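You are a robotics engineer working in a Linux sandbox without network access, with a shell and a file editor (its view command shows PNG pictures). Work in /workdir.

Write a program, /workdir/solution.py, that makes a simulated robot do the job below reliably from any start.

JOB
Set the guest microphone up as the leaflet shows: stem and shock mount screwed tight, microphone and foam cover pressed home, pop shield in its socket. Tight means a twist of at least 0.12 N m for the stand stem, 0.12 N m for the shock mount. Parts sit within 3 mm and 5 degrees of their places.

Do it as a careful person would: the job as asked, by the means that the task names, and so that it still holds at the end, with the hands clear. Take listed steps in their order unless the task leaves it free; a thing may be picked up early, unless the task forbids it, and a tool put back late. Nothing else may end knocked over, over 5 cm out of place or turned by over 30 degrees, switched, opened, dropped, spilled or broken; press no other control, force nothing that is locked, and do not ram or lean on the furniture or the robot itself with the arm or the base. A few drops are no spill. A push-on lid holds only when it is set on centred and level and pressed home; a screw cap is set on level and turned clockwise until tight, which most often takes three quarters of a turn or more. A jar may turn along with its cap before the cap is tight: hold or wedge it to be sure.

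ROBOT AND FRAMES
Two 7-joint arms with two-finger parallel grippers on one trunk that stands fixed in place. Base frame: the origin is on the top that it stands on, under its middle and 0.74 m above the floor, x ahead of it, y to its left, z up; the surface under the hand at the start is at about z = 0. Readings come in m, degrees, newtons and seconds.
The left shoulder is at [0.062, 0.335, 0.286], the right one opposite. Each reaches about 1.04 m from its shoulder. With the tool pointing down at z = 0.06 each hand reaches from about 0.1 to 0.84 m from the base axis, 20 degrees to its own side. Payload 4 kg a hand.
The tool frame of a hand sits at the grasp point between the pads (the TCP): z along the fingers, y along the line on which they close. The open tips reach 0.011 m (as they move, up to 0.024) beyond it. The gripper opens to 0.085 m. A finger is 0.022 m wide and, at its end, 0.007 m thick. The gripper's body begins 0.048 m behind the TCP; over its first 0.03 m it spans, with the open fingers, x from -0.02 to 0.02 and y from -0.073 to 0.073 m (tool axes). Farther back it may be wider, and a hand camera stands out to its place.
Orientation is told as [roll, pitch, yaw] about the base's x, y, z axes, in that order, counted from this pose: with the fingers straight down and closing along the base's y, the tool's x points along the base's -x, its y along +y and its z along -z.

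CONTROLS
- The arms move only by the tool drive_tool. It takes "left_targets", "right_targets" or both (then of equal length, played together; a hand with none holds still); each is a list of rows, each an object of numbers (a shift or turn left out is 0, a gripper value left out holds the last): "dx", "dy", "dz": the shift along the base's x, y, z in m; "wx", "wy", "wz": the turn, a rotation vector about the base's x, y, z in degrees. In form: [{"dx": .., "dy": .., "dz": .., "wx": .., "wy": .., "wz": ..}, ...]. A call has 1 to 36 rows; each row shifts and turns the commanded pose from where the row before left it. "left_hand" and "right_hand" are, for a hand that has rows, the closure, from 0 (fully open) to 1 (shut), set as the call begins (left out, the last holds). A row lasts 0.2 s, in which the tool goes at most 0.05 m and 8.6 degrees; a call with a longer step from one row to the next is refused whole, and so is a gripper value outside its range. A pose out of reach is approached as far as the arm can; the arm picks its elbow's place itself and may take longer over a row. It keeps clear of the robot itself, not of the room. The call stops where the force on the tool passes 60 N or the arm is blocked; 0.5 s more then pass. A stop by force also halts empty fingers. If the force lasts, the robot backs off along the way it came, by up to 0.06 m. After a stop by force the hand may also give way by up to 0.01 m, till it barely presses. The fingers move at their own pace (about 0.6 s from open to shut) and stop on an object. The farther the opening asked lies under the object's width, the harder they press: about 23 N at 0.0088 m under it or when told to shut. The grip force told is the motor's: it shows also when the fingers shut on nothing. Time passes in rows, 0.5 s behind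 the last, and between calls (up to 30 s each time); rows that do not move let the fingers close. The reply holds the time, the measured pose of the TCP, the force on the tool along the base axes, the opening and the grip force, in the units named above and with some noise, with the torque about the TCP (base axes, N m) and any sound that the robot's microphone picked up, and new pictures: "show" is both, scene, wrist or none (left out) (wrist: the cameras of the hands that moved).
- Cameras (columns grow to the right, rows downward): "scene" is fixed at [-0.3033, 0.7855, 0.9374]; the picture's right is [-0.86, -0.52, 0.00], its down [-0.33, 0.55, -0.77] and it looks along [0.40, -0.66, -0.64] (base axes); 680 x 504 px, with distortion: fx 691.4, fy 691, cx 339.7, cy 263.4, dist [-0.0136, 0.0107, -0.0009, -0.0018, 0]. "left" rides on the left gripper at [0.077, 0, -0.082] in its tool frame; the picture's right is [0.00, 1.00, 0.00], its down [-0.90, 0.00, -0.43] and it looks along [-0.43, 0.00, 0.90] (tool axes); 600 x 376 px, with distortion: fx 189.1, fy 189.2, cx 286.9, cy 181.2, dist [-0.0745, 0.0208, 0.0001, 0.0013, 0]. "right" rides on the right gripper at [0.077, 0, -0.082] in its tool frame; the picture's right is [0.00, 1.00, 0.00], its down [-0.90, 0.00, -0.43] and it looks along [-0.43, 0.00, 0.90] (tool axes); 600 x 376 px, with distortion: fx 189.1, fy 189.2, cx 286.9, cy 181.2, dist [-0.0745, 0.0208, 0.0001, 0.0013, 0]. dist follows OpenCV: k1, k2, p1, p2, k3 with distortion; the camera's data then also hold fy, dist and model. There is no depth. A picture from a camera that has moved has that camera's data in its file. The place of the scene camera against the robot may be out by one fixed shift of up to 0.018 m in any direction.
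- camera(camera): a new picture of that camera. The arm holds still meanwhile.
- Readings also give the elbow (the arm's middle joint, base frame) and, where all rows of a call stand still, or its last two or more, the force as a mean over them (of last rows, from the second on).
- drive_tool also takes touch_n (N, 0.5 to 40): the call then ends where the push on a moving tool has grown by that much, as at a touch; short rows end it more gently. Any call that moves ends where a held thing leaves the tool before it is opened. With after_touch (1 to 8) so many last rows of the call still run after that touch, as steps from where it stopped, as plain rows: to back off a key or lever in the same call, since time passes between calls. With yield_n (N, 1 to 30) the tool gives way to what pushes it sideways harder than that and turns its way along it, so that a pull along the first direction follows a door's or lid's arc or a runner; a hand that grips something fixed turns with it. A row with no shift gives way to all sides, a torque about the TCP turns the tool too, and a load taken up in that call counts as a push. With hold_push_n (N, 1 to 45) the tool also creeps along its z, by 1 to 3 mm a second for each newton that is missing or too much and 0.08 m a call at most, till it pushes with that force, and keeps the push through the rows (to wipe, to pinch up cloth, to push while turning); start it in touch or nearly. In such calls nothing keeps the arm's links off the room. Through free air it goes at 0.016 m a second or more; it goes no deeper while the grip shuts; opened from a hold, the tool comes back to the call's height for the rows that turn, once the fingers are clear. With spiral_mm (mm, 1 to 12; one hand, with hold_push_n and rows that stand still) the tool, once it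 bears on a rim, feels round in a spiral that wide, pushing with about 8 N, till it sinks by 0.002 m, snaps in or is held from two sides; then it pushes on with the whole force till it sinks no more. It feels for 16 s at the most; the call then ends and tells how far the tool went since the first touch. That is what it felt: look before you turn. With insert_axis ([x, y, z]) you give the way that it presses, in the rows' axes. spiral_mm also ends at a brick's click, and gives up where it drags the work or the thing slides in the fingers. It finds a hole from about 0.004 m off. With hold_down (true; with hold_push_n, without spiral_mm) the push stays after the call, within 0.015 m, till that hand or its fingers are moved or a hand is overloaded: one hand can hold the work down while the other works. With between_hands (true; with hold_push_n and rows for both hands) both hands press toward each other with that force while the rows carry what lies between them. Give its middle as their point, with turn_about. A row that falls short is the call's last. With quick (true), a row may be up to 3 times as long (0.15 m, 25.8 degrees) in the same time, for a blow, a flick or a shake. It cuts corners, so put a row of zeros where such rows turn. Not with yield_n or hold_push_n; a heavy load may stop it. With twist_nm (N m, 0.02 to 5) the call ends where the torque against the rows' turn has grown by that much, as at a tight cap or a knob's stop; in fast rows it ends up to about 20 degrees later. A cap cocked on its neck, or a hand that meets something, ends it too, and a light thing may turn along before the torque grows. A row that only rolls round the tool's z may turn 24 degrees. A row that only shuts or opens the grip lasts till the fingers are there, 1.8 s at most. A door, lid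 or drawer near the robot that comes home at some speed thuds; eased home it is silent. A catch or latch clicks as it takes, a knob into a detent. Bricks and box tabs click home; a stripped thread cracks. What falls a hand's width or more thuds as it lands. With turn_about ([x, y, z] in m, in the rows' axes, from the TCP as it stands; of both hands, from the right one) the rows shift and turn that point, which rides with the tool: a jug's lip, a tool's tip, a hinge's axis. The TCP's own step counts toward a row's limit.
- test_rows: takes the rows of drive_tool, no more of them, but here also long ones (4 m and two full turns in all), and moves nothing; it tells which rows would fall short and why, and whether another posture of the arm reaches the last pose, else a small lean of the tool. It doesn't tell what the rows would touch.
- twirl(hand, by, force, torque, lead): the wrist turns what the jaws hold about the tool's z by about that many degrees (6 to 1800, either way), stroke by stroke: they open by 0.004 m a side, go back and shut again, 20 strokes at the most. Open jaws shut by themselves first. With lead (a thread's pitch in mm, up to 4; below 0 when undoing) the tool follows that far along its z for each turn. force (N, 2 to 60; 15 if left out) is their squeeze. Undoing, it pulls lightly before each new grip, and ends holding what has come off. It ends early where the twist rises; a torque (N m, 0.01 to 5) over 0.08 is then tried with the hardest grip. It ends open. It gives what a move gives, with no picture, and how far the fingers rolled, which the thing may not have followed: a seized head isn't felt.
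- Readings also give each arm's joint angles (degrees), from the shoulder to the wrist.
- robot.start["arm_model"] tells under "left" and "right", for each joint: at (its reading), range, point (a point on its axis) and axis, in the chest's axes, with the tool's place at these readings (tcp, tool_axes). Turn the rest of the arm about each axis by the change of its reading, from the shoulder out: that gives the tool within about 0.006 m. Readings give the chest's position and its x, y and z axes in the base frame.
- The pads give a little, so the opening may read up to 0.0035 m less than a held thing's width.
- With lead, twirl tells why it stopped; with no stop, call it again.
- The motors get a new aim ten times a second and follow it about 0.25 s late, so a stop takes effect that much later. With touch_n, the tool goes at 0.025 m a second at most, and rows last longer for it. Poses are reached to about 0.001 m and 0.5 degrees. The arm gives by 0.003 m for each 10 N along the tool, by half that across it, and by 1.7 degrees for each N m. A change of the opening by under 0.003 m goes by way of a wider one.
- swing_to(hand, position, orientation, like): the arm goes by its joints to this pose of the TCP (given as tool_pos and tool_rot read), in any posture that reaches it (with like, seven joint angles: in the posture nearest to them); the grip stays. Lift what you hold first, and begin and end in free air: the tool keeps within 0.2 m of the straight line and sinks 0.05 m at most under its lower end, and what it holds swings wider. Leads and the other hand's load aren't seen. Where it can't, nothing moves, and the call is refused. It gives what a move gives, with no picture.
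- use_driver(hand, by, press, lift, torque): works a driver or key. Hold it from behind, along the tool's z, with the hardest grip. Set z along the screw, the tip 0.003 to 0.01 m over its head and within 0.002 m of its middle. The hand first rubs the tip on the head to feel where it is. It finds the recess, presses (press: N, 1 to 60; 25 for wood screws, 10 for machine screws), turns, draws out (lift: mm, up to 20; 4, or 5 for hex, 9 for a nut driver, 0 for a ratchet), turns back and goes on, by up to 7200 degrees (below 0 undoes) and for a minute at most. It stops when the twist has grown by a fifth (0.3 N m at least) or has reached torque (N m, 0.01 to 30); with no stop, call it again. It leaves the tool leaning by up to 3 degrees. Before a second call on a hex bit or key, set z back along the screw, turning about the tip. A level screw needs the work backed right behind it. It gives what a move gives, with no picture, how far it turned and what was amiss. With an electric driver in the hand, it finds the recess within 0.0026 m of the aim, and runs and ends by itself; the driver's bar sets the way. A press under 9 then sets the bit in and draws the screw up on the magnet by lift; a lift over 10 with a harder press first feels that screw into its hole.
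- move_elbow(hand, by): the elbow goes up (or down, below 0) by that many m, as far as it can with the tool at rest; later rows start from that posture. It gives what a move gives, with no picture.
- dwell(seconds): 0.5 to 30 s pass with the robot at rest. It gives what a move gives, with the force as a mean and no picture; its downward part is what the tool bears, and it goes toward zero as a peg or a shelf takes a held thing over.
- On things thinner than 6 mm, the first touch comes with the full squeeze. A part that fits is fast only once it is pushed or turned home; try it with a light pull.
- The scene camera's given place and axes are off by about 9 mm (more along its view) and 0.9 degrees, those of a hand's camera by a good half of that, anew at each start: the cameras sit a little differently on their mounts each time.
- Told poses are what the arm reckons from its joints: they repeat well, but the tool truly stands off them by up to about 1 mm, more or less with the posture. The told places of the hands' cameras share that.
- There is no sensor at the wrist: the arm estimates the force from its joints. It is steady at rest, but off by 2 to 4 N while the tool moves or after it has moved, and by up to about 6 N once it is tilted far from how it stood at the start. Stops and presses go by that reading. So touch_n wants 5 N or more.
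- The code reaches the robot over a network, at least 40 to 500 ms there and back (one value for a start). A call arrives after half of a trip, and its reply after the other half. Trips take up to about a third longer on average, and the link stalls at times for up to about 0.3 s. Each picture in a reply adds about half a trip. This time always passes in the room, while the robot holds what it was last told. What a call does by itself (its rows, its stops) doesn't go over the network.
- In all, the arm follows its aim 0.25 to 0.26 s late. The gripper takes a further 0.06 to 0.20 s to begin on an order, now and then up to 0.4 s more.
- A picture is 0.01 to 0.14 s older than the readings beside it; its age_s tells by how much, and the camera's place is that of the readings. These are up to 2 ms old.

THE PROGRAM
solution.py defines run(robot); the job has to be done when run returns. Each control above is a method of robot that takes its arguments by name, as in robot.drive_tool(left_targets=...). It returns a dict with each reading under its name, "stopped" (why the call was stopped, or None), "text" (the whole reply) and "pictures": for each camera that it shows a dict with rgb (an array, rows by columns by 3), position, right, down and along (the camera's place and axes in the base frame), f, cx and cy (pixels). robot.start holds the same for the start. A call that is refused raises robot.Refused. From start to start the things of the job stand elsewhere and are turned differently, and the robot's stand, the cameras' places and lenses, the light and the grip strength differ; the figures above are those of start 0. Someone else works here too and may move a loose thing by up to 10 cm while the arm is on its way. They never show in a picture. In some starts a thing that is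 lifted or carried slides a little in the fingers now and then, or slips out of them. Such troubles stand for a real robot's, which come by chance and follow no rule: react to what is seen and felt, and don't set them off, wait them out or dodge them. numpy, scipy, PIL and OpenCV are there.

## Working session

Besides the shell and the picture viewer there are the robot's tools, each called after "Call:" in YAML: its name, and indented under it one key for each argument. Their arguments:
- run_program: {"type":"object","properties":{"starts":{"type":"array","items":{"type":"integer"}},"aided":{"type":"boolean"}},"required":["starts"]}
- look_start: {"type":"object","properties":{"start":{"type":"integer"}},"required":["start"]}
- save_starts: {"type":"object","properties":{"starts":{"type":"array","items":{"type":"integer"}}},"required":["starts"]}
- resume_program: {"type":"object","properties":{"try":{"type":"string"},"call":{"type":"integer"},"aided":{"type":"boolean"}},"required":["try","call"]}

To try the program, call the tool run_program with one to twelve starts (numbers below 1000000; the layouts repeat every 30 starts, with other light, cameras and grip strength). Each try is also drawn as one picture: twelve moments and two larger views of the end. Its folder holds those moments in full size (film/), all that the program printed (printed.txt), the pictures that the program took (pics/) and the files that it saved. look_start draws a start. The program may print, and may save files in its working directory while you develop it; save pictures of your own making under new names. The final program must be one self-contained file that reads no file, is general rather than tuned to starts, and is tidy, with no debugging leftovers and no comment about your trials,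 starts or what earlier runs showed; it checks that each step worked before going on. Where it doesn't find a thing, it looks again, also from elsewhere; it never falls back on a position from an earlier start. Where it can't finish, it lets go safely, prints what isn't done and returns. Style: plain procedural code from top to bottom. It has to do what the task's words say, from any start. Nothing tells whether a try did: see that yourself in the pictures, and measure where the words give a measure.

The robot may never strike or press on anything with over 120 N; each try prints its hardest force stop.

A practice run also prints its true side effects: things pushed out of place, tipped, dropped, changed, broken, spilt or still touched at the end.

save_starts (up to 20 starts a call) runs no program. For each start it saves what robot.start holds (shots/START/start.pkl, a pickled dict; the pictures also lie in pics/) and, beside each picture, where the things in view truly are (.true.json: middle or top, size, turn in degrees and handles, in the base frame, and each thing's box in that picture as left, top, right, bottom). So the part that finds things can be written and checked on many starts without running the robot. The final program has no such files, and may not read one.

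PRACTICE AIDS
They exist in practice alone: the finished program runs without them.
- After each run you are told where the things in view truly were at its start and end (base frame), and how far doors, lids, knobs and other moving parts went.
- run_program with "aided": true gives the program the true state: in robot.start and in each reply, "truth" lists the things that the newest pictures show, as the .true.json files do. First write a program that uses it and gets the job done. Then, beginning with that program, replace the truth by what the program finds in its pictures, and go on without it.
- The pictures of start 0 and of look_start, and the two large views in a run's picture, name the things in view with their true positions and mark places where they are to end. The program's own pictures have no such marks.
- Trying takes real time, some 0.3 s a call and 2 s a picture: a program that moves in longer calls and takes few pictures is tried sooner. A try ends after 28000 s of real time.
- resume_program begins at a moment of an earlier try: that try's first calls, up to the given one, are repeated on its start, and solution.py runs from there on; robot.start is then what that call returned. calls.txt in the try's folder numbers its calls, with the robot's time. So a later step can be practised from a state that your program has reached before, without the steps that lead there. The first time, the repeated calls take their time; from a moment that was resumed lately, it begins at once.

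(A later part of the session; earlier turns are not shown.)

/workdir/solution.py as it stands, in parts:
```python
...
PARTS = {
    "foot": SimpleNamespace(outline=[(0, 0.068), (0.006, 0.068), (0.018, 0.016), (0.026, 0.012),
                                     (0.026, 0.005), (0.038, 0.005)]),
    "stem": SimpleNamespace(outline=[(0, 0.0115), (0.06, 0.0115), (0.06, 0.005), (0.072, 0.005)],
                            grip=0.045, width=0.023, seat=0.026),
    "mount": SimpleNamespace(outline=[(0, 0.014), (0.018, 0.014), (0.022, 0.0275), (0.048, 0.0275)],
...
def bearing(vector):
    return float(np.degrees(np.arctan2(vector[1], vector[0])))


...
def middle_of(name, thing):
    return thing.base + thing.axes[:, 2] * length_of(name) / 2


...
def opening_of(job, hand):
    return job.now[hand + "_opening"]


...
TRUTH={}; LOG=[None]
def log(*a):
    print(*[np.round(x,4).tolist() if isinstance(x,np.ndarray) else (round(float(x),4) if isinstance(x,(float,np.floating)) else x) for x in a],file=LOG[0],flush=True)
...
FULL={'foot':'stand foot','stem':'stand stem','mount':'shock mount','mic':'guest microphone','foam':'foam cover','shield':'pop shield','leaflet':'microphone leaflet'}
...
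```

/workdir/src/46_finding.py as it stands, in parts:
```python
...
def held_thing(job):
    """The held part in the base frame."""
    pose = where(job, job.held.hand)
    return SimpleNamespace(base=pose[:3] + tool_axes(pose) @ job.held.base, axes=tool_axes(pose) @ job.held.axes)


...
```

```bash
cd /workdir && cat src/70_fitting.py; cat dev/build.py dev/hook.py dev/truth.py dev/data.py dev/lg.sh
```

```text
# ---------------------------------------------------------------- fitting a part to the stand

TIGHT = 0.2
PITCH = 0.0015
SEARCH = np.vstack([np.zeros((1, 3)), 0.0016 * ring(6), 0.0032 * ring(12)])


def fitting_turns(job, grasp, either_way=True):
    """Turns about the vertical with which the hand can bring its part to the seat, the best first.

    Each comes with the angle through which the hand can go on clockwise from there.
    """
    name, seat = grasp.name, seat_of(job, grasp.name)
    obstacles = obstacle_balls(job, grasp.hand, leave_out=[name] + job.on_stand * (name != "shield"))
    if name == "shield":
        turns = (0, 180) if either_way else (0,)
    else:
        turns = range(0, 360, 10) if slant_of(pose_for(grasp, seat)) < 12 else ()
    rooms = {turn: room_to_work(grasp, pose_for(grasp, seat, turn), obstacles) for turn in turns}
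    options = []
    for turn in (turn for turn in turns if rooms[turn] > (0.001 if name == "shield" else 0.01)):
        sweep = 0
        while name in SCREWED and sweep < 160 and rooms[(turn - sweep - 10) % 360] > 0.018:
            sweep += 10
        if sweep >= 50 or name not in SCREWED:
            pose = pose_for(grasp, seat, turn)
            cost = (0.1 * abs(posture(grasp.hand, pose).joints[6]) + 0.05 * abs(wrap(pose[3] - job.aim[grasp.hand][3]))
                    - sweep - 1000 * min(rooms[turn], 0.04))
            options.append((turn if name == "shield" else cost, turn, sweep))
    return [(turn, sweep) for _, turn, sweep in sorted(options)]


def can_fit(job, grasp, either_way=True):
    return bool(fitting_turns(job, grasp, either_way))


def over_seat(job, grasp, turn, height, seat=None):
    """The hand's pose with the lower end of its part at a height over the seat."""
    seat = seat or seat_of(job, grasp.name)
    return raised(pose_for(grasp, seat, turn), height - seat.base[2])


def sighting_poses(job, grasp):
    """Poses beside the seat from which the camera looks down on it past the held part."""
    body, obstacles = body_of(job, grasp.hand), obstacle_balls(job, grasp.hand)
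    for turn, _ in fitting_turns(job, grasp)[::2]:
        hover = over_seat(job, grasp, turn, PARTS[grasp.name].rim + 0.03)
        for aside in (0.06, 0.03, 0.0):
            pose = hover - [*(aside * tool_axes(hover)[:, 0] * [1, 1, 0]), 0, 0, 0]
            if aside == 0 or room_at(grasp.hand, pose, body, obstacles) > 0.018:
                yield pose
                break


def nearest_turn(job, grasp):
    """The fitting turn that takes the least turning of the hand as it stands."""
    turns = [turn for turn, _ in fitting_turns(job, grasp)]
    if not turns:
        raise Setback(f"the {grasp.name} cannot be fitted as it is held")
    seat = seat_of(job, grasp.name)
    return min(turns, key=lambda turn: abs(wrap(pose_for(grasp, seat, turn)[3] - job.aim[grasp.hand][3])))


def line_up(job):
    """Brings the held part just over its seat; measures both, and gives the seat and the hand's turn."""
    grasp, hand, name = job.held, job.held.hand, job.held.name
    for _ in range(4):
        expected = job.things["foot"]
        foot, first = find_stand(job, hand, sighting_poses(job, grasp))
        check_grip(job)
        if gap(foot.base, expected.base) > 0.01:
            continue
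        fit_held(job, [first])
        turn = nearest_turn(job, grasp)
        travel(job, hand, over_seat(job, grasp, turn, PARTS[name].rim + 0.016))
        second = take_view(job, hand)
        check_grip(job)
        if not stand_in(job, second) or gap(job.things["foot"].base, foot.base) > 0.003:
            continue
        set_stand(job, refine(job, [first, second], "foot", foot, reaches=(2, 1.5)))
        seat = seat_of(job, name)
        if name in ("mic", "foam"):
            below = job.on_stand[-1]
            top = refine(job, [second, first], below, job.things[below], reaches=(3, 1.5))
            if top.quality > SURE[below] and gap(top.base, seat.base) < 0.003:
                seat.base[:2] = top.base[:2]
        if fit_held(job, [second]):
            return seat, nearest_turn(job, grasp)
    raise Setback(f"the {name} could not be lined up")


def feel_in(job, seat, turn):
    """Lowers the held part lightly at the seat, then at points round it, until it goes in."""
    grasp, hand, part = job.held, job.held.hand, PARTS[job.held.name]
    for offset in SEARCH:
        above = over_seat(job, grasp, turn, part.rim + 0.003, seat) + [*offset, 0, 0, 0]
        settle(job, hand, above)
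        depth = part.rim + 0.003 - part.bite + 0.0035
        drive(job, hand, straight(job.aim[hand], raised(job.aim[hand], -depth), 0.0012), touch_n=6)
        check_grip(job)
        if held_thing(job).base[2] < part.bite:
            job.on_stand.append(grasp.name)
            return
        move(job, hand, raised(job.aim[hand], above[2] - job.aim[hand][2]), 0.005)
    raise Setback(f"the {grasp.name} did not go in")


def press_home(job):
    """Pushes the held part down until it snaps in or stands firm, and lets go."""
    grasp, hand, part = job.held, job.held.hand, PARTS[job.held.name]
    job.heard = ""
    for push in (8, 12) if grasp.name == "shield" else (12, 18, 26):
        depth = held_thing(job).base[2] - part.seat + push / 2600 + 0.002
        drive(job, hand, straight(job.aim[hand], raised(job.aim[hand], -depth), 0.0012), touch_n=push)
        if held_thing(job).base[2] < part.seat + 0.002 and (grasp.name == "shield" or "snap" in job.heard):
            break
    job.things[grasp.name] = seat_of(job, grasp.name)
    let_go(job, grasp)


def screw_tight(job, seat):
    """Turns the part that sits on its stud clockwise, in strokes that keep clear of everything, until it is tight."""
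    name, hand = job.held.name, job.held.hand
    job.held, job.things[name] = None, seat_of(job, name)
    grasp = top_grasp(hand, name)
    set_fingers(job, hand, grasp.width + 0.01)
    sweeps = dict(fitting_turns(job, grasp))
    if not sweeps:
        let_go(job, grasp)
        raise Setback(f"no room to turn the {name}")
    yaws = {turn: pose_for(grasp, seat, turn)[3] for turn in sweeps}
    turn = min(sweeps, key=lambda turn: abs(wrap(yaws[turn] - job.aim[hand][3])))
    start, rolled = over_seat(job, grasp, turn, PARTS[name].rim - 0.006, seat), 0
    try:
        while rolled < 2200:
            move(job, hand, raised(start, -PITCH * min(rolled, 1440) / 360))
            reply = command(job, "twirl", hand=hand, by=sweeps[turn], force=20, torque=TIGHT, lead=1000 * PITCH)
            log("twirl", reply["text"][-300:]) if rolled < 1 else 0
            rolled += abs(wrap(start[3] - job.aim[hand][3]))
            if "torque asked for" in (reply["stopped"] or ""):
                return
        raise Setback(f"the {name} does not get tight")
    finally:
        let_go(job, grasp)


def grip_on_stand(job, name):
    """Takes hold again of a part that is on the stand but not yet home."""
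    def approach(hand):
        grasp = top_grasp(hand, name)
        find_stand(job, hand, viewpoints(job, hand, "foot"))
        set_fingers(job, hand, grasp.width + PLAY)
        for turn, _ in fitting_turns(job, grasp)[:1]:
            travel(job, hand, backed_off(over_seat(job, grasp, turn, PARTS[name].rim), clearing(grasp)))
            return grasp, turn
        raise Setback(f"the {name} is out of reach")

    grasp, turn = first_that_works(approach, handiest(job, job.things["foot"].base))
    height = seen_height(job, grasp.hand, name)
    settle(job, grasp.hand, over_seat(job, grasp, turn, height))
    if name not in SCREWED:
        set_fingers(job, grasp.hand, 0)
    job.held = grasp
    del job.things[name]
    check_grip(job)


def seen_height(job, hand, name):
    """The height of the lower end of a part on the stand, as the hand sees it; a part that is gone is loose again."""
    view = take_view(job, hand)
    if not stand_in(job, view):
        raise Setback("the stand is not where it was")
    seat, part = seat_of(job, name), PARTS[name]
    freedom = (0.0005, 0.0005, 0.004, 0, 0, 0) if name != "shield" else (0.001, 0.001, 0.004, 1, 1, 2)
    fits = [fit_outline([view], name, SimpleNamespace(base=seat.base + rise * UP, axes=seat.axes), freedom, np.zeros((0, 4)))
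            for rise in np.arange(0, part.rim - part.seat + 0.002, 0.005)]
    fit = max(fits, key=lambda fit: fit.match[0] - 2 * abs(fit.base[2] - seat.base[2]))
    log("seen", name, fit.base - seat.base, fit.match)
    if fit.match[0] < 0.35:
        job.on_stand.remove(name)
        job.things[name] = thing_at(seat.base * [1, 1, 0])
        raise Setback(f"the {name} is not on the stand")
    return fit.base[2]


def install(job, name):
    """One go at a step of the leaflet, from wherever the last go left it."""
    if name in job.on_stand:
        grip_on_stand(job, name)
        seat = seat_of(job, name)
    else:
        fetch(job, name)
        seat, turn = line_up(job)
        feel_in(job, seat, turn)
    hand = job.held.hand
    if name in SCREWED:
        screw_tight(job, seat)
    else:
        press_home(job)
    if seen_height(job, hand, name) > PARTS[name].seat + 0.0028:
        raise Setback(f"the {name} is not home")


def regain_footing(job):
    """After a setback: notes a part that has left the fingers, and gets the hand clear."""
    grasp = job.held
    if grasp and grasp.name in job.on_stand:
        job.things[grasp.name] = seat_of(job, grasp.name)
        let_go(job, grasp)
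    elif grasp and not still_held(job):
        job.things[grasp.name] = thing_at(held_thing(job).base * [1, 1, 0])
        job.held = None
        set_fingers(job, grasp.hand, WIDEST)
    if grasp:
        move(job, grasp.hand, raised(job.aim[grasp.hand], 0.03), 0.01)


def clear_away(job):
    """Sets down what is still held and takes the hand up, away from the work."""
    with contextlib.suppress(Setback):
        if job.held:
            set_down(job)
    with contextlib.suppress(Setback):
        if job.busy:
            travel(job, job.busy, park_poses(job.busy)[0])


def run(robot):
    job = SimpleNamespace(robot=robot, now=robot.start, heard="", busy=None, parked=set(), held=None, things={}, on_stand=[],
                          ruled_out={}, corrections={}, table_shades={}, table=None, wood=None, leaflet=None,
                          boards=np.zeros((0, 4)), wall=np.zeros((0, 4)), shield_front=heading(0))
    job.aim = {hand: where(job, hand) for hand in SIDE}
    to_do = list(PARTS)[1:]
    try:
        unfold(job)
        take_stock(job)
        setbacks = 0
        while to_do:
            try:
                install(job, to_do[0])
                to_do, setbacks = to_do[1:], 0
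            except Setback as setback:
                log("SETBACK", setback)
                setbacks += 1
                with contextlib.suppress(Setback):
                    regain_footing(job)
                if setbacks == 8:
                    raise
    except Setback as setback:
        print(f"Not done: {', '.join(to_do)} ({setback}).")
    clear_away(job)
import sys,glob
parts=[open(f).read().rstrip('\n') for f in sorted(glob.glob('/workdir/src/*.py'))]
out='\n\n\n'.join(parts)+'\n'
if sys.argv[1]!='final':
    out+='\n\n'+open('/workdir/dev/hook.py').read()
    for f in sys.argv[2:]: out+='\n\n'+open('/workdir/dev/'+f).read()
    out+='\n\nrun=hooked(run)\n'
open('/workdir/solution.py','w').write(out); compile(out,'solution.py','exec'); print(len(out.split('\n')),'lines')
# ---- dev hook
import json,pickle,time as _time,traceback
TRUTH={}; LOG=[None]
def log(*a):
    print(*[np.round(x,4).tolist() if isinstance(x,np.ndarray) else (round(float(x),4) if isinstance(x,(float,np.floating)) else x) for x in a],file=LOG[0],flush=True)
def tlog(*names):
    for n in names:
        t=TRUTH.get(FULL.get(n,n))
        if t: log('    TRUE',n,t['centre'],'yaw',t['yaw'],'tilt',t['tilt'],t['foot_top_z'])
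FULL={'foot':'stand foot','stem':'stand stem','mount':'shock mount','mic':'guest microphone','foam':'foam cover','shield':'pop shield','leaflet':'microphone leaflet'}
class Spy:
    def __init__(s,r):
        s.r=r; s.start=r.start; s.Refused=r.Refused; s.n=0; s.cpu=_time.process_time(); s.pics=[]
        for t in r.start.get('truth',[]): TRUTH[t['name']]=t
    def __getattr__(s,name):
        def f(**k):
            s.n+=1; cpu=_time.process_time()-s.cpu
            d={}; h=k.get('hand')
            for a,v in k.items():
                if a.endswith('_targets'):
                    h=a[:-8]; d['rows']=(len(v),[round(sum(r.get(x,0) for r in v),4 if x[0]=='d' else 1) for x in ('dx','dy','dz','wx','wy','wz')])
                elif a!='hand': d[a]=np.round(v,3).tolist() if isinstance(v,(list,float)) else v
            try: r=getattr(s.r,name)(**k)
            except s.r.Refused as e:
                log(s.n,name,d,'REFUSED',e); raise
            s.cpu=_time.process_time()
            for t in r.get('truth',[]): TRUTH[t['name']]=t
            c=f' cpu{cpu:.1f}' if cpu>0.5 else ''
            if name=='test_rows':
                if 'fall short' in r['text']: log(s.n,'test_rows',h,d,r['text'][-260:],c)
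                return r
            if h is None or h+'_tool_pos' not in r: log(s.n,name,d,c); return r
            std={'stopped','text','time','truth','pictures','chest position','chest axes'}
            ex={a:v for a,v in r.items() if a not in std and not a.startswith('stopped in') and 'joints allow' not in a and not (a.split('_',1)[0] in ('left','right') and a.split('_',1)[-1] in ('tool_pos','tool_rot','contact_force','moment','opening','gripper_force','joint angles','elbow','mean force'))}
            log(f"{s.n} [{r['time']}]{c} {name[:5]} {h[0]} {str(d).replace(chr(39),'')} -> p{r[h+'_tool_pos']} r{r[h+'_tool_rot']} F{r[h+'_contact_force']} M{r[h+'_moment']} o{r[h+'_opening']} j{[round(x) for x in r[h+'_joint angles']]}".replace(', ',','),(r['stopped'] or '')[:150],ex or '')
            return r
        return f
def hooked(inner):
    def run(robot):
        LOG[0]=open('log.txt','w')
        try: inner(Spy(robot))
        except Exception: log(traceback.format_exc()); print(traceback.format_exc()[-500:])
    return run
import glob
VIEWS=[]
_take=take_view
def take_view(job,hand):
    v=_take(job,hand); d=dict(vars(v)); d['lens']=dict(vars(v.lens)); d['rgb']=cv2.imencode('.png',v.rgb)[1]; d['tag']=getattr(job,'tag',''); d['call']=job.robot.n
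    d['truth']=json.loads(json.dumps(TRUTH)); d['held']=job.held.name if job.held else None
    d={k:x for k,x in d.items() if k in ('hand','rgb','lens','tool','told_place','told_axes','robot','tag','call','truth','held')}; d['opening']=opening_of(job,hand)
    VIEWS.append(d)
    with open('views.pkl','ab') as f: pickle.dump(d,f)
    return v
def true_things(job):
    for n in PARTS:
        t=TRUTH.get(FULL[n])
        if not t: continue
        c=np.array(t['centre'])
        if t['tilt']>30: job.things[n]=thing_at(c-heading(t['yaw'])*length_of(n)/2,t['yaw'],90)
        else: job.things[n]=thing_at(np.r_[c[:2],t['foot_top_z'][0]]-(0.0025*heading(t['yaw']) if n=='foot' else 0),t['yaw'])
    t=TRUTH['microphone leaflet']; y=t['yaw']+90; job.leaflet=thing_at(np.array(t['centre'])*[1,1,0]-heading(y)*LEAFLET_DEPTH/2,y)
def newjob(robot):
    job=SimpleNamespace(robot=robot,now=robot.start,held=None,things={},fitted=[],leaflet=None,boards=np.zeros((0,4)),wall=np.zeros((0,4)),parked=set(),busy=None)
    job.aim={h:where(job,h) for h in SIDE}; return job
import pickle,glob,sys,re,numpy as np,cv2
from types import SimpleNamespace as NS
FULL={'foot':'stand foot','stem':'stand stem','mount':'shock mount','mic':'guest microphone','foam':'foam cover','shield':'pop shield','leaflet':'microphone leaflet'}
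def load(d):
    out=[]
    with open(f'/workdir/runs/{d}/views.pkl','rb') as h:
        while True:
            try: v=pickle.load(h)
            except EOFError: return out
            v['rgb']=cv2.imdecode(v['rgb'],1); v['lens']=NS(**v['lens']); out.append(NS(**v))
def dirs():
    D={}
    for d in sorted(glob.glob('/workdir/runs/01[89]_*')+glob.glob('/workdir/runs/020_*')): D[int(d.split('start')[1])]=d.split('/')[-1]
    return dict(sorted(D.items()))
def src(G,upto='9'):
    for f in sorted(glob.glob('/workdir/src/*.py')):
        if f.split('/')[-1]<upto: exec(compile(open(f).read(),f,'exec'),G)
def mont(ims,cols,out,labels=None):
    H=max(i.shape[0] for i in ims);W=max(i.shape[1] for i in ims); rows=(len(ims)+cols-1)//cols
    M=np.zeros((rows*H,cols*W,3),np.uint8)
    for k,i in enumerate(ims):
        i=np.ascontiguousarray(i[...,::-1])
        if labels: cv2.putText(i,str(labels[k]),(3,12),0,0.4,(0,255,255),1)
        M[k//cols*H:k//cols*H+i.shape[0],k%cols*W:k%cols*W+i.shape[1]]=i
    cv2.imwrite(out,M)
def truething(G,v,n):
    t=v.truth[FULL[n]]; c=np.array(t['centre']); h=G['heading']
    if t['tilt']>30: return None
    return G['thing_at'](np.r_[c[:2],t['foot_top_z'][0]]-(0.0025*h(t['yaw']) if n=='foot' else 0),t['yaw'])
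def draw(G,v,n,thing,w=120,sc=3,edges=None):
    p,nn=G['outline'](v,n,thing); u=G['pixels_of'](v,thing,p); c=np.clip(u.mean(0),0,[600,376]).round()
    im=cv2.getRectSubPix(v.rgb,(w+1,w+1),tuple(map(float,c))); im=np.clip((im/255.)**0.7*255,0,255).astype(np.uint8); im=cv2.resize(im,None,fx=sc,fy=sc,interpolation=cv2.INTER_CUBIC)
    for q in (u-c+w/2+0.5)*sc-0.5: cv2.circle(im,tuple(int(x*8) for x in q),6,(0,255,0),-1,cv2.LINE_AA,3)
    return im
def truething(G,v,n):
    t=v.truth[FULL[n]]; c=np.array(t['centre']); h=G['heading']
    if t['tilt']>30:
        y=t['yaw']+LYING.get((n,int(t['yaw'])),90); return G['thing_at'](c-h(y)*G['length_of'](n)/2,y,90)
    return G['thing_at'](np.r_[c[:2],t['foot_top_z'][0]]-(0.0025*h(t['yaw']) if n=='foot' else 0),t['yaw'])
LYING={('stem',-51):-90,('mic',143):-90}
def trueleaflet(G,v):
    t=v.truth['microphone leaflet']; y=t['yaw']+90; return G['thing_at'](np.array(t['centre'])*[1,1,0]-G['heading'](y)*0.193/2,y)
def calibrated(G,s):
    C=pickle.load(open('/workdir/dev/cal.pkl','rb')); V=load(dirs()[s])
    for v in V[::-1]: v.truth={**V[-1].truth,**v.truth}
    for v in V: G['aim_camera'](v,C[s,v.hand]); v.smooth=cv2.GaussianBlur(v.rgb.astype(np.float32)@G['OPPONENT_COLOURS'].T,(0,0),0.7)
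    return V
def fresh(): return NS(held=None,things={},fitted=[],leaflet=None,corrections={},table_shades={},ruled_out={})
def survey(G,s):
    V=load(dirs()[s]); job=fresh()
    for v in V[::-1]: v.truth={**V[-1].truth,**v.truth}
    return job,[G['develop'](job,v) for v in V if v.tag=='survey'],V
#!/bin/bash
# lg.sh rundir [from] [to] : compact log
sed -n "${2:-1},${3:-\$}p" /workdir/runs/$1/log.txt | sed -E 's/ j\[[^]]*\]//; s/rows: //; s/stopped in row [0-9]+ \([a-z]+ hand\): //; s/\{.(left|right) hand out of reach.*/SHORT/; s/,show: [a-z]+//; s/-?\b0\.0([],])/0\1/g; s/\b0\.([0-9])/.\1/g' | cut -c1-${W:-230}
```

```bash
cd /workdir && python - <<'E'
import re
s=open('src/70_fitting.py').read()
s=''.join(l for l in s.splitlines(True) if not l.strip().startswith('log('))
open('src/70_fitting.py','w').write(s)
E
cat > dev/trace.py <<'E'
# ---- dev trace
_take=take_view
def _plain(t): return dict(base=np.array(t.base),axes=np.array(t.axes))
def take_view(job,hand):
    v=_take(job,hand); d=dict(vars(v)); d['lens']=dict(vars(v.lens)); d['rgb']=cv2.imencode('.png',v.rgb)[1]; d['call']=job.robot.n
    d['truth']=json.loads(json.dumps(TRUTH)); d['held']=dict(vars(job.held)) if job.held else None
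    d={k:x for k,x in d.items() if k in ('hand','rgb','lens','tool','told_place','told_axes','robot','call','truth','held')}; d['opening']=opening_of(job,hand)
    d['things']={n:_plain(t) for n,t in job.things.items()}; d['on_stand']=list(job.on_stand); d['corrections']=dict(job.corrections); d['shades']=dict(job.table_shades)
    d['leaflet']=_plain(job.leaflet) if job.leaflet else None; d['tag']=STACK[-1] if STACK else ''
    with open('views.pkl','ab') as f: pickle.dump(d,f)
    return v
STACK=[]
def _true(n):
    t=TRUTH.get(FULL[n]); return f" TRUE {t['centre']} y{t['yaw']} t{t['tilt']} z{t['foot_top_z'][0]}".replace(', ',',') if t else ''
def _show(n,t):
    if t is None: return 'None'
    m=middle_of(n,t)+(0.0025*t.axes[:,0] if n=='foot' else 0); tilt=np.degrees(np.arccos(np.clip(t.axes[2,2],-1,1)))
    return f"mid{np.round(m,4).tolist()} z{t.base[2]:.4f} y{bearing(t.axes[:,0] if tilt<30 else t.axes[:,2]):.1f} t{tilt:.1f} q{getattr(t,'quality',-1):.2f}".replace(', ',',')+_true(n)
def _held(job):
    h=job.held
    return f"held {h.name} base{np.round(h.base,4).tolist()} axis{np.round(h.axes[:,2],3).tolist()} ".replace(', ',',')+_show(h.name,held_thing(job)) if h else 'empty'
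def _wrap(fn,after=None,enter=True):
    f=globals()[fn]
    def g(*a,**k):
        names=[x for x in a if isinstance(x,str)]
        if enter: log('>'*(len(STACK)+1),fn,*names)
        STACK.append(fn); t0=_time.process_time()
        try: r=f(*a,**k)
        except Setback as e:
            if not getattr(e,'told',0): log('!! SETBACK in',fn,*names,':',e); e.told=1
            raise
        finally: STACK.pop()
        if after: log('  =',fn,*names,after(r,*a),f'cpu{_time.process_time()-t0:.1f}')
        return r
    globals()[fn]=g
def _stock(r,job):
    pickle.dump({k:v for k,v in vars(job).items() if k not in('robot','now')},open('stock.pkl','wb'))
    return ''.join('\n      '+n+' '+_show(n,t) for n,t in job.things.items())
_wrap('take_stock',_stock); _wrap('calibrate',lambda r,job,hand,g:np.round(job.corrections[hand],4).tolist())
_wrap('fit_camera',lambda r,*a:(np.round(r[0],4).tolist(),round(r[1],2)),False)
_wrap('recognise',lambda r,job,v,n,near:_show(n,r),False)
_wrap('stand_in',lambda r,job,v:f"{r} "+_show('foot',job.things['foot']),False)
_wrap('fit_held',lambda r,job,v:f"{r} "+_held(job),False)
_wrap('guess_place',lambda r,job,v,n:_show(n,job.things.get(n)),False)
_wrap('seen_height',lambda r,job,h,n:f"{r:.4f} seat {PARTS[n].seat}"+_true(n),False)
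_wrap('take',lambda r,job,n,v:_held(job)); _wrap('line_up',lambda r,job:_show(job.held.name,r[0])+f' turn {r[1]}')
for _n in 'survey locate install fetch set_down feel_in press_home screw_tight grip_on_stand regain_footing clear_away'.split(): _wrap(_n)
_wrap('travel',None,False); _wrap('find_stand',None,False)
E
python dev/build.py dev trace.py && python -m pyflakes solution.py; python -c "import pyflakes" ; python -c "import pylint"; cat layouts.txt | head -40
```

```text
1838 lines
--- 0 [0.5404, 0.0621, 0.2872] [0.0, 0.0, 0.0] [0.3761, -0.2646, 0.3458] [0.0, 0.0, 0.0] cam [-0.3033  0.7855  0.9374] 189 (376, 600, 3)
    foam cover           [0.199, -0.363, 0.027] [0.054, 0.054, 0.054] -90.0 0 [0.0, 0.054] 
    guest microphone     [0.169, -0.279, 0.058] [0.038, 0.037, 0.115] -89.0 0 [0.0, 0.115] 
    microphone leaflet   [0.555, 0.009, 0.133] [0.42, 0.193, 0.265] -89.0 0 [0.0, 0.265] 
    parts block          [0.316, -0.38, 0.019] [0.17, 0.09, 0.037] -93.0 0 [0.0, 0.037] 
    pop shield           [0.314, -0.43, 0.128] [0.017, 0.08, 0.23] -93.0 0 [0.013, 0.243] 
    shock mount          [0.329, 0.303, 0.024] [0.055, 0.055, 0.048] 122.0 0 [0.0, 0.048] 
    stand foot           [0.327, -0.141, 0.019] [0.141, 0.136, 0.038] 57.0 0 [0.0, 0.038] 
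    stand stem           [0.224, 0.343, 0.036] [0.023, 0.023, 0.072] 118.0 0 [0.0, 0.072] 
--- 1 [0.376, -0.0133, 0.2631] [0.0, 0.0, 0.0] [0.4172, -0.6263, 0.3109] [0.0, 0.0, 0.0] cam [-0.1125 -1.2441  0.8972] 189 (376, 600, 3)
    foam cover           [0.357, -0.487, 0.027] [0.054, 0.054, 0.054] -172.0 0 [0.0, 0.054] 
    guest microphone     [0.154, -0.27, 0.058] [0.038, 0.037, 0.115] -174.0 0 [0.0, 0.115] 
    microphone leaflet   [0.542, -0.189, 0.133] [0.42, 0.193, 0.265] -85.0 0 [0.0, 0.265] 
    peg board            [0.195, 0.14, 0.011] [0.17, 0.08, 0.022] -90.0 0 [0.0, 0.023] 
    pop shield           [0.099, -0.544, 0.128] [0.017, 0.08, 0.23] -82.0 0 [0.013, 0.243] 
    shock mount          [0.186, -0.021, 0.024] [0.055, 0.055, 0.048] 146.0 0 [0.0, 0.048] 
    stand foot           [0.295, -0.279, 0.019] [0.141, 0.136, 0.038] -173.0 0 [0.0, 0.038] 
    stand stem           [0.088, 0.16, 0.036] [0.023, 0.023, 0.072] -109.0 0 [0.0, 0.072] 
--- 2 [0.5438, -0.0087, 0.2911] [0.0, 0.0, 0.0] [0.4351, -0.6135, 0.2737] [0.0, -0.1, 0.2] cam [-0.1725  0.1883  0.8215] 189 (376, 600, 3)
    foam cover           [0.355, -0.032, 0.027] [0.054, 0.054, 0.054] 4.0 0 [0.0, 0.054] 
    guest microphone     [0.337, -0.529, 0.058] [0.038, 0.037, 0.115] 18.0 0 [0.0, 0.115] 
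    microphone leaflet   [0.539, -0.101, 0.133] [0.42, 0.193, 0.265] -86.0 0 [0.0, 0.265] 
    parts block          [0.313, -0.388, 0.019] [0.17, 0.09, 0.037] -81.0 0 [0.0, 0.037] 
    peg board            [0.213, 0.065, 0.011] [0.17, 0.08, 0.022] -55.0 0 [0.0, 0.023] 
    pop shield           [0.321, -0.438, 0.128] [0.017, 0.08, 0.23] -81.0 0 [0.013, 0.243] 
    shock mount          [0.356, 0.163, 0.024] [0.055, 0.055, 0.048] 140.0 0 [0.0, 0.048] 
    stand foot           [0.285, -0.18, 0.019] [0.141, 0.136, 0.038] -71.0 0 [0.0, 0.038] 
    stand stem           [0.252, 0.001, 0.048] [0.023, 0.023, 0.072] -20.0 0 [0.012, 0.084] 
--- 3 [0.4554, 0.0618, 0.2449] [0.0, 0.0, 0.0] [0.5417, -0.3668, 0.2809] [0.0, 0.1, 0.3] cam [-0.1497  0.2794  0.8801] 189 (376, 600, 3)
    foam cover           [0.124, -0.109, 0.027] [0.054, 0.054, 0.054] -92.0 0 [0.0, 0.054] 
    guest microphone     [0.117, -0.239, 0.058] [0.038, 0.037, 0.115] -7.0 0 [0.0, 0.115] 
    microphone leaflet   [0.53, -0.033, 0.133] [0.42, 0.193, 0.265] -83.0 0 [0.0, 0.265] 
    parts block          [0.214, -0.373, 0.019] [0.17, 0.09, 0.037] -95.0 0 [0.0, 0.037] 
    peg board            [0.305, 0.179, 0.011] [0.17, 0.08, 0.022] -120.0 0 [0.0, 0.023] 
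    pop shield           [0.21, -0.423, 0.128] [0.017, 0.08, 0.23] -95.0 0 [0.013, 0.243] 
    shock mount          [0.24, 0.209, 0.024] [0.055, 0.055, 0.048] -66.0 0 [0.0, 0.048] 
    stand foot           [0.28, -0.031, 0.019] [0.141, 0.136, 0.038] -61.0 0 [0.0, 0.038] 
    stand stem           [0.191, 0.128, 0.036] [0.023, 0.023, 0.072] -149.0 0 [0.0, 0.072] 
--- 4 [0.5344, -0.0967, 0.2547] [0.0, 0.0, 0.0] [0.373, -0.5045, 0.318] [0.0, 0.0, -0.1] cam [-0.1047  0.3876  0.821 ] 189 (376, 600, 3)
    foam cover           [0.139, -0.094, 0.027] [0.054, 0.054, 0.054] -175.0 0 [0.0, 0.054] 
python3.13: No module named pyflakes
Traceback (most recent call last):
  File "<string>", line 1, in <module>
    import pyflakes
ModuleNotFoundError: No module named 'pyflakes'
Traceback (most recent call last):
  File "<string>", line 1, in <module>
    import pylint
ModuleNotFoundError: No module named 'pylint'
```

```bash
cd /workdir && cat > dev/lint.py <<'E'
import ast,sys,builtins,symtable,re
src=open('/workdir/solution.py').read(); G={}; 
tree=ast.parse(src); top=symtable.symtable(src,'s','exec')
defined={s.get_name() for s in top.get_symbols() if s.is_assigned() or s.is_imported() or s.is_namespace()}
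used=set()
def walk(t):
    for s in t.get_symbols():
        if s.is_referenced() and (s.is_global() or t is top):
            used.add(s.get_name())
            if s.get_name() not in defined and not hasattr(builtins,s.get_name()): print('UNDEFINED',s.get_name(),'in',t.get_name())
        if t is not top and s.is_local() and not s.is_referenced() and s.get_name()!='_' and not s.get_name().startswith('.') and not any(s.get_name() in [x.get_name() for x in c.get_symbols()] for c in t.get_children()): print('unused local',s.get_name(),'in',t.get_name())
    for c in t.get_children(): walk(c)
walk(top); print('unused globals',sorted(defined-used)); print('long lines',sum(len(l)>125 for l in src.split('\n')))
E
python dev/build.py final && python dev/lint.py; python dev/build.py dev trace.py
```

```text
1740 lines
unused local leave_out in obstacle_balls
unused local pose in room_needed
unused local levels in pieces_of
unused local rim in pieces_of
unused local step in genexpr
unused local across in find_edges
unused local along in find_edges
unused local screens in fit_outline
unused local trial in residuals
unused local screens in fit_camera
unused local values in unpack
unused local leave_out in unscreened
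unused local inner in best_of
unused local outer in best_of
unused local middle in map_wall
unused local along in map_wall
unused local level in stances
unused local sight in variants
unused local outer in contrast
unused local leave_out in screens_for
unused local carried in fit_held
unused local obstacles in fitting_turns
unused local freedom in seen_height
unused globals ['run']
long lines 10
1838 lines
```

Call:
run_program:
  starts: [0]
  aided: true

```text
start 0: the program ran to its end; ended at 983 s after 354 calls; force stops 0; side effects: none; picture: runs/021_start0/film.png
truly, at the start (base frame, m): stand foot middle [0.327, -0.141, 0.019], turned 57.0 degrees; pop shield middle [0.314, -0.43, 0.128], turned -93.0 degrees; stand stem middle [0.224, 0.343, 0.036], turned 118.0 degrees; shock mount middle [0.329, 0.303, 0.024], turned 122.0 degrees; guest microphone middle [0.169, -0.279, 0.058], turned -89.0 degrees; foam cover middle [0.199, -0.363, 0.027], turned -90.0 degrees; microphone leaflet middle [0.555, 0.009, 0.133], turned -89.0 degrees; parts block middle [0.316, -0.38, 0.019], turned -93.0 degrees
truly, at the end (base frame, m): stand foot middle [0.327, -0.141, 0.019], turned 57.0 degrees; pop shield middle [0.444, -0.183, 0.012], turned -160.0 degrees; stand stem middle [0.326, -0.143, 0.062], turned 64.0 degrees; shock mount middle [0.326, -0.143, 0.11], turned -161.0 degrees; guest microphone middle [0.326, -0.143, 0.164], turned -88.0 degrees; foam cover middle [0.326, -0.143, 0.209], turned -63.0 degrees; parts block middle [0.317, -0.38, 0.019], turned -93.0 degrees
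Not done: shield (no way to do it within reach).
```

```bash
cd /workdir && grep -vE '^[0-9]+ ' runs/021_start0/log.txt | cut -c1-260
```

```text
> take_stock
>> survey
  = guess_place foot mid[0.3293,-0.1418,0.019] z0.0000 y60.0 t0.0 q-1.00 TRUE [0.327,-0.141,0.019] y57.0 t0 z0.0 cpu12.3
  = fit_camera ([-0.0008, -0.0011, -0.0007, -0.0012, 0.005, -0.0024], 0.96) cpu0.2
  = fit_camera ([-0.0002, -0.005, -0.0052, -0.0147, 0.0028, 0.0012], 0.97) cpu0.2
  = guess_place foot mid[0.3255,-0.142,0.019] z0.0000 y54.0 t0.0 q-1.00 TRUE [0.327,-0.141,0.019] y57.0 t0 z0.0 cpu12.2
  = guess_place foam mid[0.2,-0.364,0.027] z0.0000 y0.0 t0.0 q-1.00 TRUE [0.199,-0.363,0.027] y-90.0 t0 z0.0 cpu1.6
  = guess_place shield mid[0.316,-0.432,0.128] z0.0130 y90.0 t0.0 q-1.00 TRUE [0.314,-0.43,0.128] y-93.0 t0 z0.013 cpu11.8
  = guess_place mount mid[0.328,0.304,0.024] z0.0000 y0.0 t0.0 q-1.00 TRUE [0.329,0.303,0.024] y122.0 t0 z0.0 cpu1.7
  = guess_place mic mid[0.168,-0.28,0.0575] z0.0000 y0.0 t0.0 q-1.00 TRUE [0.169,-0.279,0.058] y-89.0 t0 z0.0 cpu4.4
  = guess_place stem mid[0.224,0.344,0.036] z0.0000 y0.0 t0.0 q-1.00 TRUE [0.224,0.343,0.036] y118.0 t0 z0.0 cpu1.5
>> calibrate right
  = recognise foot mid[0.3286,-0.1438,0.019] z0.0000 y57.4 t0.0 q0.61 TRUE [0.327,-0.141,0.019] y57.0 t0 z0.0 cpu3.1
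  = stand_in True mid[0.3286,-0.1438,0.019] z0.0000 y57.4 t0.0 q0.61 TRUE [0.327,-0.141,0.019] y57.0 t0 z0.0 cpu3.2
  = recognise foot None cpu3.1
  = stand_in False mid[0.3286,-0.1438,0.019] z0.0000 y57.4 t0.0 q0.61 TRUE [0.327,-0.141,0.019] y57.0 t0 z0.0 cpu3.3
  = stand_in True mid[0.3262,-0.1433,0.019] z0.0000 y56.9 t0.0 q0.95 TRUE [0.327,-0.141,0.019] y57.0 t0 z0.0 cpu0.0
  = recognise foot mid[0.3275,-0.1412,0.019] z0.0000 y56.6 t0.0 q0.65 TRUE [0.327,-0.141,0.019] y57.0 t0 z0.0 cpu3.3
  = stand_in True mid[0.3275,-0.1412,0.019] z0.0000 y56.6 t0.0 q0.64 TRUE [0.327,-0.141,0.019] y57.0 t0 z0.0 cpu3.4
  = recognise foot mid[0.3287,-0.1412,0.019] z0.0000 y56.7 t0.0 q0.59 TRUE [0.327,-0.141,0.019] y57.0 t0 z0.0 cpu3.3
  = stand_in True mid[0.3287,-0.1412,0.019] z0.0000 y56.7 t0.0 q0.60 TRUE [0.327,-0.141,0.019] y57.0 t0 z0.0 cpu3.4
  = fit_camera ([-0.0013, -0.0041, -0.0027, -0.0105, 0.0037, 0.0002], 0.95) cpu0.4
  = calibrate right [-0.0013, -0.0041, -0.0027, -0.0105, 0.0037, 0.0002] cpu15.0
>> calibrate left
  = stand_in True mid[0.3272,-0.1426,0.019] z0.0000 y57.2 t0.0 q0.95 TRUE [0.327,-0.141,0.019] y57.0 t0 z0.0 cpu0.1
  = stand_in True mid[0.3266,-0.1409,0.019] z0.0000 y57.2 t0.0 q0.95 TRUE [0.327,-0.141,0.019] y57.0 t0 z0.0 cpu0.1
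  = stand_in True mid[0.3281,-0.141,0.019] z0.0000 y57.3 t0.0 q0.95 TRUE [0.327,-0.141,0.019] y57.0 t0 z0.0 cpu0.1
  = stand_in True mid[0.3278,-0.1405,0.019] z0.0000 y57.3 t0.0 q0.95 TRUE [0.327,-0.141,0.019] y57.0 t0 z0.0 cpu0.0
  = fit_camera ([-0.0016, -0.0015, -0.0006, 0.0004, 0.0037, 0.0015], 0.97) cpu0.3
  = calibrate left [-0.0016, -0.0015, -0.0006, 0.0004, 0.0037, 0.0015] cpu1.6
  = take_stock 
      foot mid[0.3273,-0.1415,0.019] z0.0000 y57.1 t0.0 q0.95 TRUE [0.327,-0.141,0.019] y57.0 t0 z0.0
      foam mid[0.2,-0.364,0.027] z0.0000 y0.0 t0.0 q-1.00 TRUE [0.199,-0.363,0.027] y-90.0 t0 z0.0
      shield mid[0.316,-0.432,0.128] z0.0130 y90.0 t0.0 q-1.00 TRUE [0.314,-0.43,0.128] y-93.0 t0 z0.013
      mount mid[0.328,0.304,0.024] z0.0000 y0.0 t0.0 q-1.00 TRUE [0.329,0.303,0.024] y122.0 t0 z0.0
      mic mid[0.168,-0.28,0.0575] z0.0000 y0.0 t0.0 q-1.00 TRUE [0.169,-0.279,0.058] y-89.0 t0 z0.0
      stem mid[0.224,0.344,0.036] z0.0000 y0.0 t0.0 q-1.00 TRUE [0.224,0.343,0.036] y118.0 t0 z0.0 cpu65.9
> install stem
>> fetch stem
>>> locate stem
  = recognise stem mid[0.2242,0.3422,0.036] z0.0000 y0.0 t0.0 q0.78 TRUE [0.224,0.343,0.036] y118.0 t0 z0.0 cpu0.5
>>> take stem
  = take stem held stem base[-0.0007,-0.0,0.0434] axis[0.002,0.0,-1.0] mid[0.2246,0.3408,0.0822] z0.0462 y-0.0 t0.3 q-1.00 TRUE [0.225,0.343,0.082] y118.0 t0 z0.046 cpu0.7
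>> line_up
!! SETBACK in travel right : the right arm did not get through: stopped in row 21 (right hand): the held thing left the tool; the commanded pose is now the measured one
  = stand_in True mid[0.3269,-0.143,0.019] z0.0000 y57.0 t0.0 q0.95 TRUE [0.327,-0.141,0.019] y57.0 t0 z0.0 cpu0.0
!! SETBACK in line_up : the stem slipped out of the fingers
> regain_footing
> install stem
>> fetch stem
>>> locate stem
  = recognise stem None cpu0.8
  = recognise stem None cpu1.3
  = recognise stem None cpu1.0
>>>> survey
  = guess_place stem mid[0.336,0.02,0.036] z0.0000 y0.0 t0.0 q-1.00 TRUE [0.334,0.02,0.036] y104.0 t0 z0.0 cpu4.1
  = recognise stem mid[0.3338,0.0196,0.036] z0.0000 y0.0 t0.0 q0.66 TRUE [0.334,0.02,0.036] y104.0 t0 z0.0 cpu0.4
>>> take stem
  = take stem held stem base[0.0003,0.0,0.045] axis[-0.003,0.0,-1.0] mid[0.3335,0.0205,0.0806] z0.0446 y0.0 t0.1 q-1.00 TRUE [0.334,0.02,0.081] y104.0 t0 z0.045 cpu1.0
>> line_up
  = stand_in True mid[0.3274,-0.1416,0.019] z0.0000 y57.1 t0.0 q0.97 TRUE [0.327,-0.141,0.019] y57.0 t0 z0.0 cpu0.1
  = fit_held True held stem base[0.0002,0.0005,0.0468] axis[-0.005,0.0,-1.0] mid[0.2931,-0.0939,0.1022] z0.0662 y-42.7 t0.1 q-1.00 TRUE [0.293,-0.094,0.103] y64.0 t0 z0.067 cpu0.2
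  = stand_in True mid[0.3274,-0.1417,0.019] z0.0000 y57.0 t0.0 q0.90 TRUE [0.327,-0.141,0.019] y57.0 t0 z0.0 cpu0.1
  = fit_held True held stem base[0.0002,0.0004,0.0467] axis[-0.004,0.001,-1.0] mid[0.3257,-0.1436,0.0899] z0.0539 y-42.7 t0.1 q-1.00 TRUE [0.326,-0.144,0.091] y64.0 t0 z0.055 cpu0.2
  = line_up mid[0.3261,-0.1437,0.062] z0.0260 y57.1 t0.0 q-1.00 TRUE [0.326,-0.144,0.091] y64.0 t0 z0.055 turn 260 cpu1.1
>> feel_in
>> screw_tight
  = stand_in True mid[0.327,-0.142,0.019] z0.0000 y57.2 t0.0 q0.96 TRUE [0.327,-0.141,0.019] y57.0 t0 z0.0 cpu0.1
  = seen_height left stem 0.0285 seat 0.026 TRUE [0.326,-0.143,0.062] y65.0 t0 z0.026 cpu0.3
> install mount
>> fetch mount
>>> locate mount
  = recognise mount mid[0.3287,0.3024,0.024] z0.0000 y0.0 t0.0 q0.98 TRUE [0.329,0.303,0.024] y122.0 t0 z0.0 cpu0.7
>>> take mount
  = take mount held mount base[-0.0004,0.0,0.0382] axis[-0.002,-0.0,-1.0] mid[0.3289,0.3028,0.0697] z0.0457 y0.0 t0.1 q-1.00 TRUE [0.329,0.303,0.07] y122.0 t1 z0.045 cpu0.9
>> line_up
  = stand_in True mid[0.3278,-0.1417,0.019] z0.0000 y57.1 t0.0 q0.98 TRUE [0.327,-0.141,0.019] y57.0 t0 z0.0 cpu0.1
  = fit_held True held mount base[0.0007,0.0004,0.0373] axis[-0.013,0.005,-1.0] mid[0.2936,-0.0941,0.1539] z0.1299 y77.3 t0.7 q-1.00 TRUE [0.293,-0.093,0.153] y-160.0 t1 z0.129 cpu0.1
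  = stand_in True mid[0.3276,-0.142,0.019] z0.0000 y57.1 t0.0 q0.97 TRUE [0.327,-0.141,0.019] y57.0 t0 z0.0 cpu0.1
  = fit_held True held mount base[0.0011,0.0007,0.0371] axis[-0.017,0.009,-1.0] mid[0.3262,-0.1439,0.1384] z0.1144 y77.4 t0.4 q-1.00 TRUE [0.326,-0.142,0.138] y-160.0 t0 z0.113 cpu0.1
  = line_up mid[0.3264,-0.1439,0.11] z0.0860 y57.1 t0.0 q-1.00 TRUE [0.326,-0.142,0.138] y-160.0 t0 z0.113 turn 20 cpu1.1
>> feel_in
>> screw_tight
  = stand_in True mid[0.3269,-0.1419,0.019] z0.0000 y60.0 t0.0 q0.94 TRUE [0.327,-0.141,0.019] y57.0 t0 z0.0 cpu0.1
  = seen_height left mount 0.0874 seat 0.086 TRUE [0.326,-0.143,0.11] y-161.0 t0 z0.086 cpu0.3
> install mic
>> fetch mic
>>> locate mic
  = recognise mic mid[0.1695,-0.2796,0.0575] z0.0000 y0.0 t0.0 q0.97 TRUE [0.169,-0.279,0.058] y-89.0 t0 z0.0 cpu0.9
>>> take mic
  = take mic held mic base[0.0246,0.0,0.0913] axis[-0.264,0.0,-0.965] mid[0.1698,-0.2801,0.1035] z0.0460 y0.0 t0.1 q-1.00 TRUE [0.169,-0.28,0.103] y-89.0 t1 z0.045 cpu1.1
>>> set_down
  = fit_held True held mic base[0.0244,-0.0001,0.0915] axis[-0.257,0.016,-0.966] mid[0.1696,-0.2808,0.1027] z0.0452 y-0.2 t0.9 q-1.00 TRUE [0.169,-0.28,0.103] y-89.0 t1 z0.045 cpu0.1
  = fit_held True held mic base[0.0241,-0.0003,0.092] axis[-0.256,0.012,-0.966] mid[0.1482,-0.1724,0.0921] z0.0346 y-0.1 t0.3 q-1.00 TRUE [0.148,-0.171,0.092] y-85.0 t1 z0.034 cpu0.1
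>>> locate mic
  = recognise mic mid[0.1481,-0.1724,0.0575] z0.0000 y0.0 t0.0 q0.78 TRUE [0.148,-0.172,0.058] y-85.0 t0 z0.0 cpu1.0
>>> take mic
  = take mic held mic base[-0.0007,-0.0,0.0942] axis[0.002,0.0,-1.0] mid[0.1484,-0.173,0.1029] z0.0454 y0.0 t0.0 q-1.00 TRUE [0.148,-0.173,0.103] y-85.0 t1 z0.045 cpu0.8
>> line_up
  = stand_in True mid[0.3281,-0.1417,0.019] z0.0000 y56.9 t0.0 q0.98 TRUE [0.327,-0.141,0.019] y57.0 t0 z0.0 cpu0.1
  = fit_held True held mic base[-0.0001,-0.0006,0.0943] axis[-0.001,0.015,-1.0] mid[0.2957,-0.0931,0.2204] z0.1629 y-0.0 t0.9 q-1.00 TRUE [0.295,-0.092,0.221] y-85.0 t1 z0.163 cpu0.1
  = stand_in True mid[0.3281,-0.1419,0.019] z0.0000 y56.8 t0.0 q0.97 TRUE [0.327,-0.141,0.019] y57.0 t0 z0.0 cpu0.0
  = fit_held True held mic base[0.0008,-0.0005,0.0943] axis[-0.007,0.015,-1.0] mid[0.3272,-0.1446,0.2061] z0.1486 y-3.3 t0.4 q-1.00 TRUE [0.327,-0.144,0.206] y-88.0 t0 z0.149 cpu0.1
  = line_up mid[0.3267,-0.1439,0.164] z0.1065 y56.8 t0.0 q-1.00 TRUE [0.327,-0.144,0.206] y-88.0 t0 z0.149 turn 300 cpu0.9
>> feel_in
>> press_home
  = stand_in True mid[0.328,-0.1418,0.019] z0.0000 y56.9 t0.0 q0.95 TRUE [0.327,-0.141,0.019] y57.0 t0 z0.0 cpu0.1
  = seen_height left mic 0.1062 seat 0.1065 TRUE [0.326,-0.143,0.164] y-88.0 t0 z0.107 cpu0.4
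> install foam
>> fetch foam
>>> locate foam
  = recognise foam mid[0.1997,-0.3638,0.027] z0.0000 y0.0 t0.0 q0.98 TRUE [0.199,-0.363,0.027] y-90.0 t0 z0.0 cpu0.6
>>> take foam
  = take foam held foam base[0.0008,-0.0,0.0332] axis[-0.002,0.0,-1.0] mid[0.2001,-0.3642,0.0727] z0.0457 y0.0 t0.1 q-1.00 TRUE [0.2,-0.364,0.072] y-90.0 t1 z0.045 cpu0.7
>> line_up
!! SETBACK in travel left : no free way for the left hand
!! SETBACK in travel left : no free way for the left hand
!! SETBACK in travel left : no free way for the left hand
!! SETBACK in travel left : no free way for the left hand
> regain_footing
> install foam
>> fetch foam
>> line_up
!! SETBACK in travel left : no free way for the left hand
!! SETBACK in travel left : no free way for the left hand
!! SETBACK in travel left : no free way for the left hand
!! SETBACK in travel left : no free way for the left hand
> regain_footing
> install foam
>> fetch foam
>> line_up
!! SETBACK in travel left : no free way for the left hand
!! SETBACK in travel left : no free way for the left hand
  = stand_in True mid[0.328,-0.142,0.019] z0.0000 y56.6 t0.0 q0.91 TRUE [0.327,-0.141,0.019] y57.0 t0 z0.0 cpu0.0
  = fit_held True held foam base[0.0007,0.0005,0.0343] axis[0.01,-0.012,-1.0] mid[0.3299,-0.0833,0.278] z0.2510 y27.0 t1.2 q-1.00 TRUE [0.33,-0.083,0.278] y-63.0 t1 z0.25 cpu0.1
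  = stand_in True mid[0.328,-0.1423,0.019] z0.0000 y56.8 t0.0 q0.95 TRUE [0.327,-0.141,0.019] y57.0 t0 z0.0 cpu0.0
  = fit_held True held foam base[0.0005,0.0003,0.0339] axis[0.009,-0.012,-1.0] mid[0.3271,-0.1434,0.2648] z0.2378 y26.6 t0.1 q-1.00 TRUE [0.327,-0.143,0.265] y-63.0 t1 z0.238 cpu0.1
  = line_up mid[0.3267,-0.1443,0.209] z0.1820 y56.8 t0.0 q-1.00 TRUE [0.327,-0.143,0.265] y-63.0 t1 z0.238 turn 330 cpu2.3
>> feel_in
>> press_home
  = stand_in True mid[0.328,-0.1424,0.019] z0.0000 y56.6 t0.0 q0.96 TRUE [0.327,-0.141,0.019] y57.0 t0 z0.0 cpu0.1
  = seen_height left foam 0.1821 seat 0.182 TRUE [0.326,-0.143,0.209] y-63.0 t0 z0.182 cpu0.5
> install shield
>> fetch shield
>>> locate shield
  = recognise shield mid[0.3139,-0.4317,0.128] z0.0130 y87.3 t0.0 q0.92 TRUE [0.314,-0.43,0.128] y-93.0 t0 z0.013 cpu7.2
>>> take shield
  = take shield held shield base[0.0493,0.0,0.195] axis[-0.257,-0.0,-0.966] mid[0.3142,-0.431,0.1727] z0.0577 y-92.4 t0.1 q-1.00 TRUE [0.315,-0.431,0.173] y-92.0 t0 z0.058 cpu0.4
>>> set_down
  = fit_held True held shield base[0.0465,0.0015,0.1955] axis[-0.246,0.003,-0.969] mid[0.3125,-0.4329,0.1727] z0.0577 y-92.5 t0.7 q-1.00 TRUE [0.315,-0.431,0.173] y-92.0 t0 z0.058 cpu0.3
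!! SETBACK in set_down : no way to do it within reach
> regain_footing
> install shield
>> fetch shield
>> line_up
!! SETBACK in travel right : the right arm did not get through: stopped in row 16 (right hand): the held thing left the tool; the commanded pose is now the measured one
> regain_footing
> install shield
>> fetch shield
>>> locate shield
  = recognise shield mid[0.444,-0.1836,0.0083] z0.0083 y102.1 t90.0 q0.86 TRUE [0.444,-0.183,0.012] y-160.0 t88 z-0.01 cpu3.5
  = recognise shield mid[0.4432,-0.1847,0.0083] z0.0083 y102.2 t90.0 q0.67 TRUE [0.444,-0.183,0.012] y-160.0 t88 z-0.01 cpu5.3
>>> take shield
!! SETBACK in take shield : no way to do it within reach
> regain_footing
> install shield
>> fetch shield
>>> locate shield
  = recognise shield mid[0.4434,-0.1846,0.0083] z0.0083 y102.2 t90.0 q0.69 TRUE [0.444,-0.183,0.012] y-160.0 t88 z-0.01 cpu5.4
>>> take shield
!! SETBACK in take shield : no way to do it within reach
> regain_footing
> install shield
>> fetch shield
>>> locate shield
  = recognise shield mid[0.4435,-0.1846,0.0083] z0.0083 y102.2 t90.0 q0.69 TRUE [0.444,-0.183,0.012] y-160.0 t88 z-0.01 cpu5.6
>>> take shield
!! SETBACK in take shield : no way to do it within reach
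> regain_footing
> install shield
>> fetch shield
>>> locate shield
  = recognise shield mid[0.4435,-0.1846,0.0083] z0.0083 y102.2 t90.0 q0.69 TRUE [0.444,-0.183,0.012] y-160.0 t88 z-0.01 cpu4.9
>>> take shield
!! SETBACK in take shield : no way to do it within reach
> regain_footing
> install shield
>> fetch shield
>>> locate shield
  = recognise shield mid[0.4434,-0.1846,0.0083] z0.0083 y102.2 t90.0 q0.68 TRUE [0.444,-0.183,0.012] y-160.0 t88 z-0.01 cpu5.2
>>> take shield
!! SETBACK in take shield : no way to do it within reach
> regain_footing
> install shield
>> fetch shield
>>> locate shield
  = recognise shield mid[0.4435,-0.1847,0.0083] z0.0083 y102.2 t90.0 q0.68 TRUE [0.444,-0.183,0.012] y-160.0 t88 z-0.01 cpu4.9
>>> take shield
!! SETBACK in take shield : no way to do it within reach
> regain_footing
> clear_away
```

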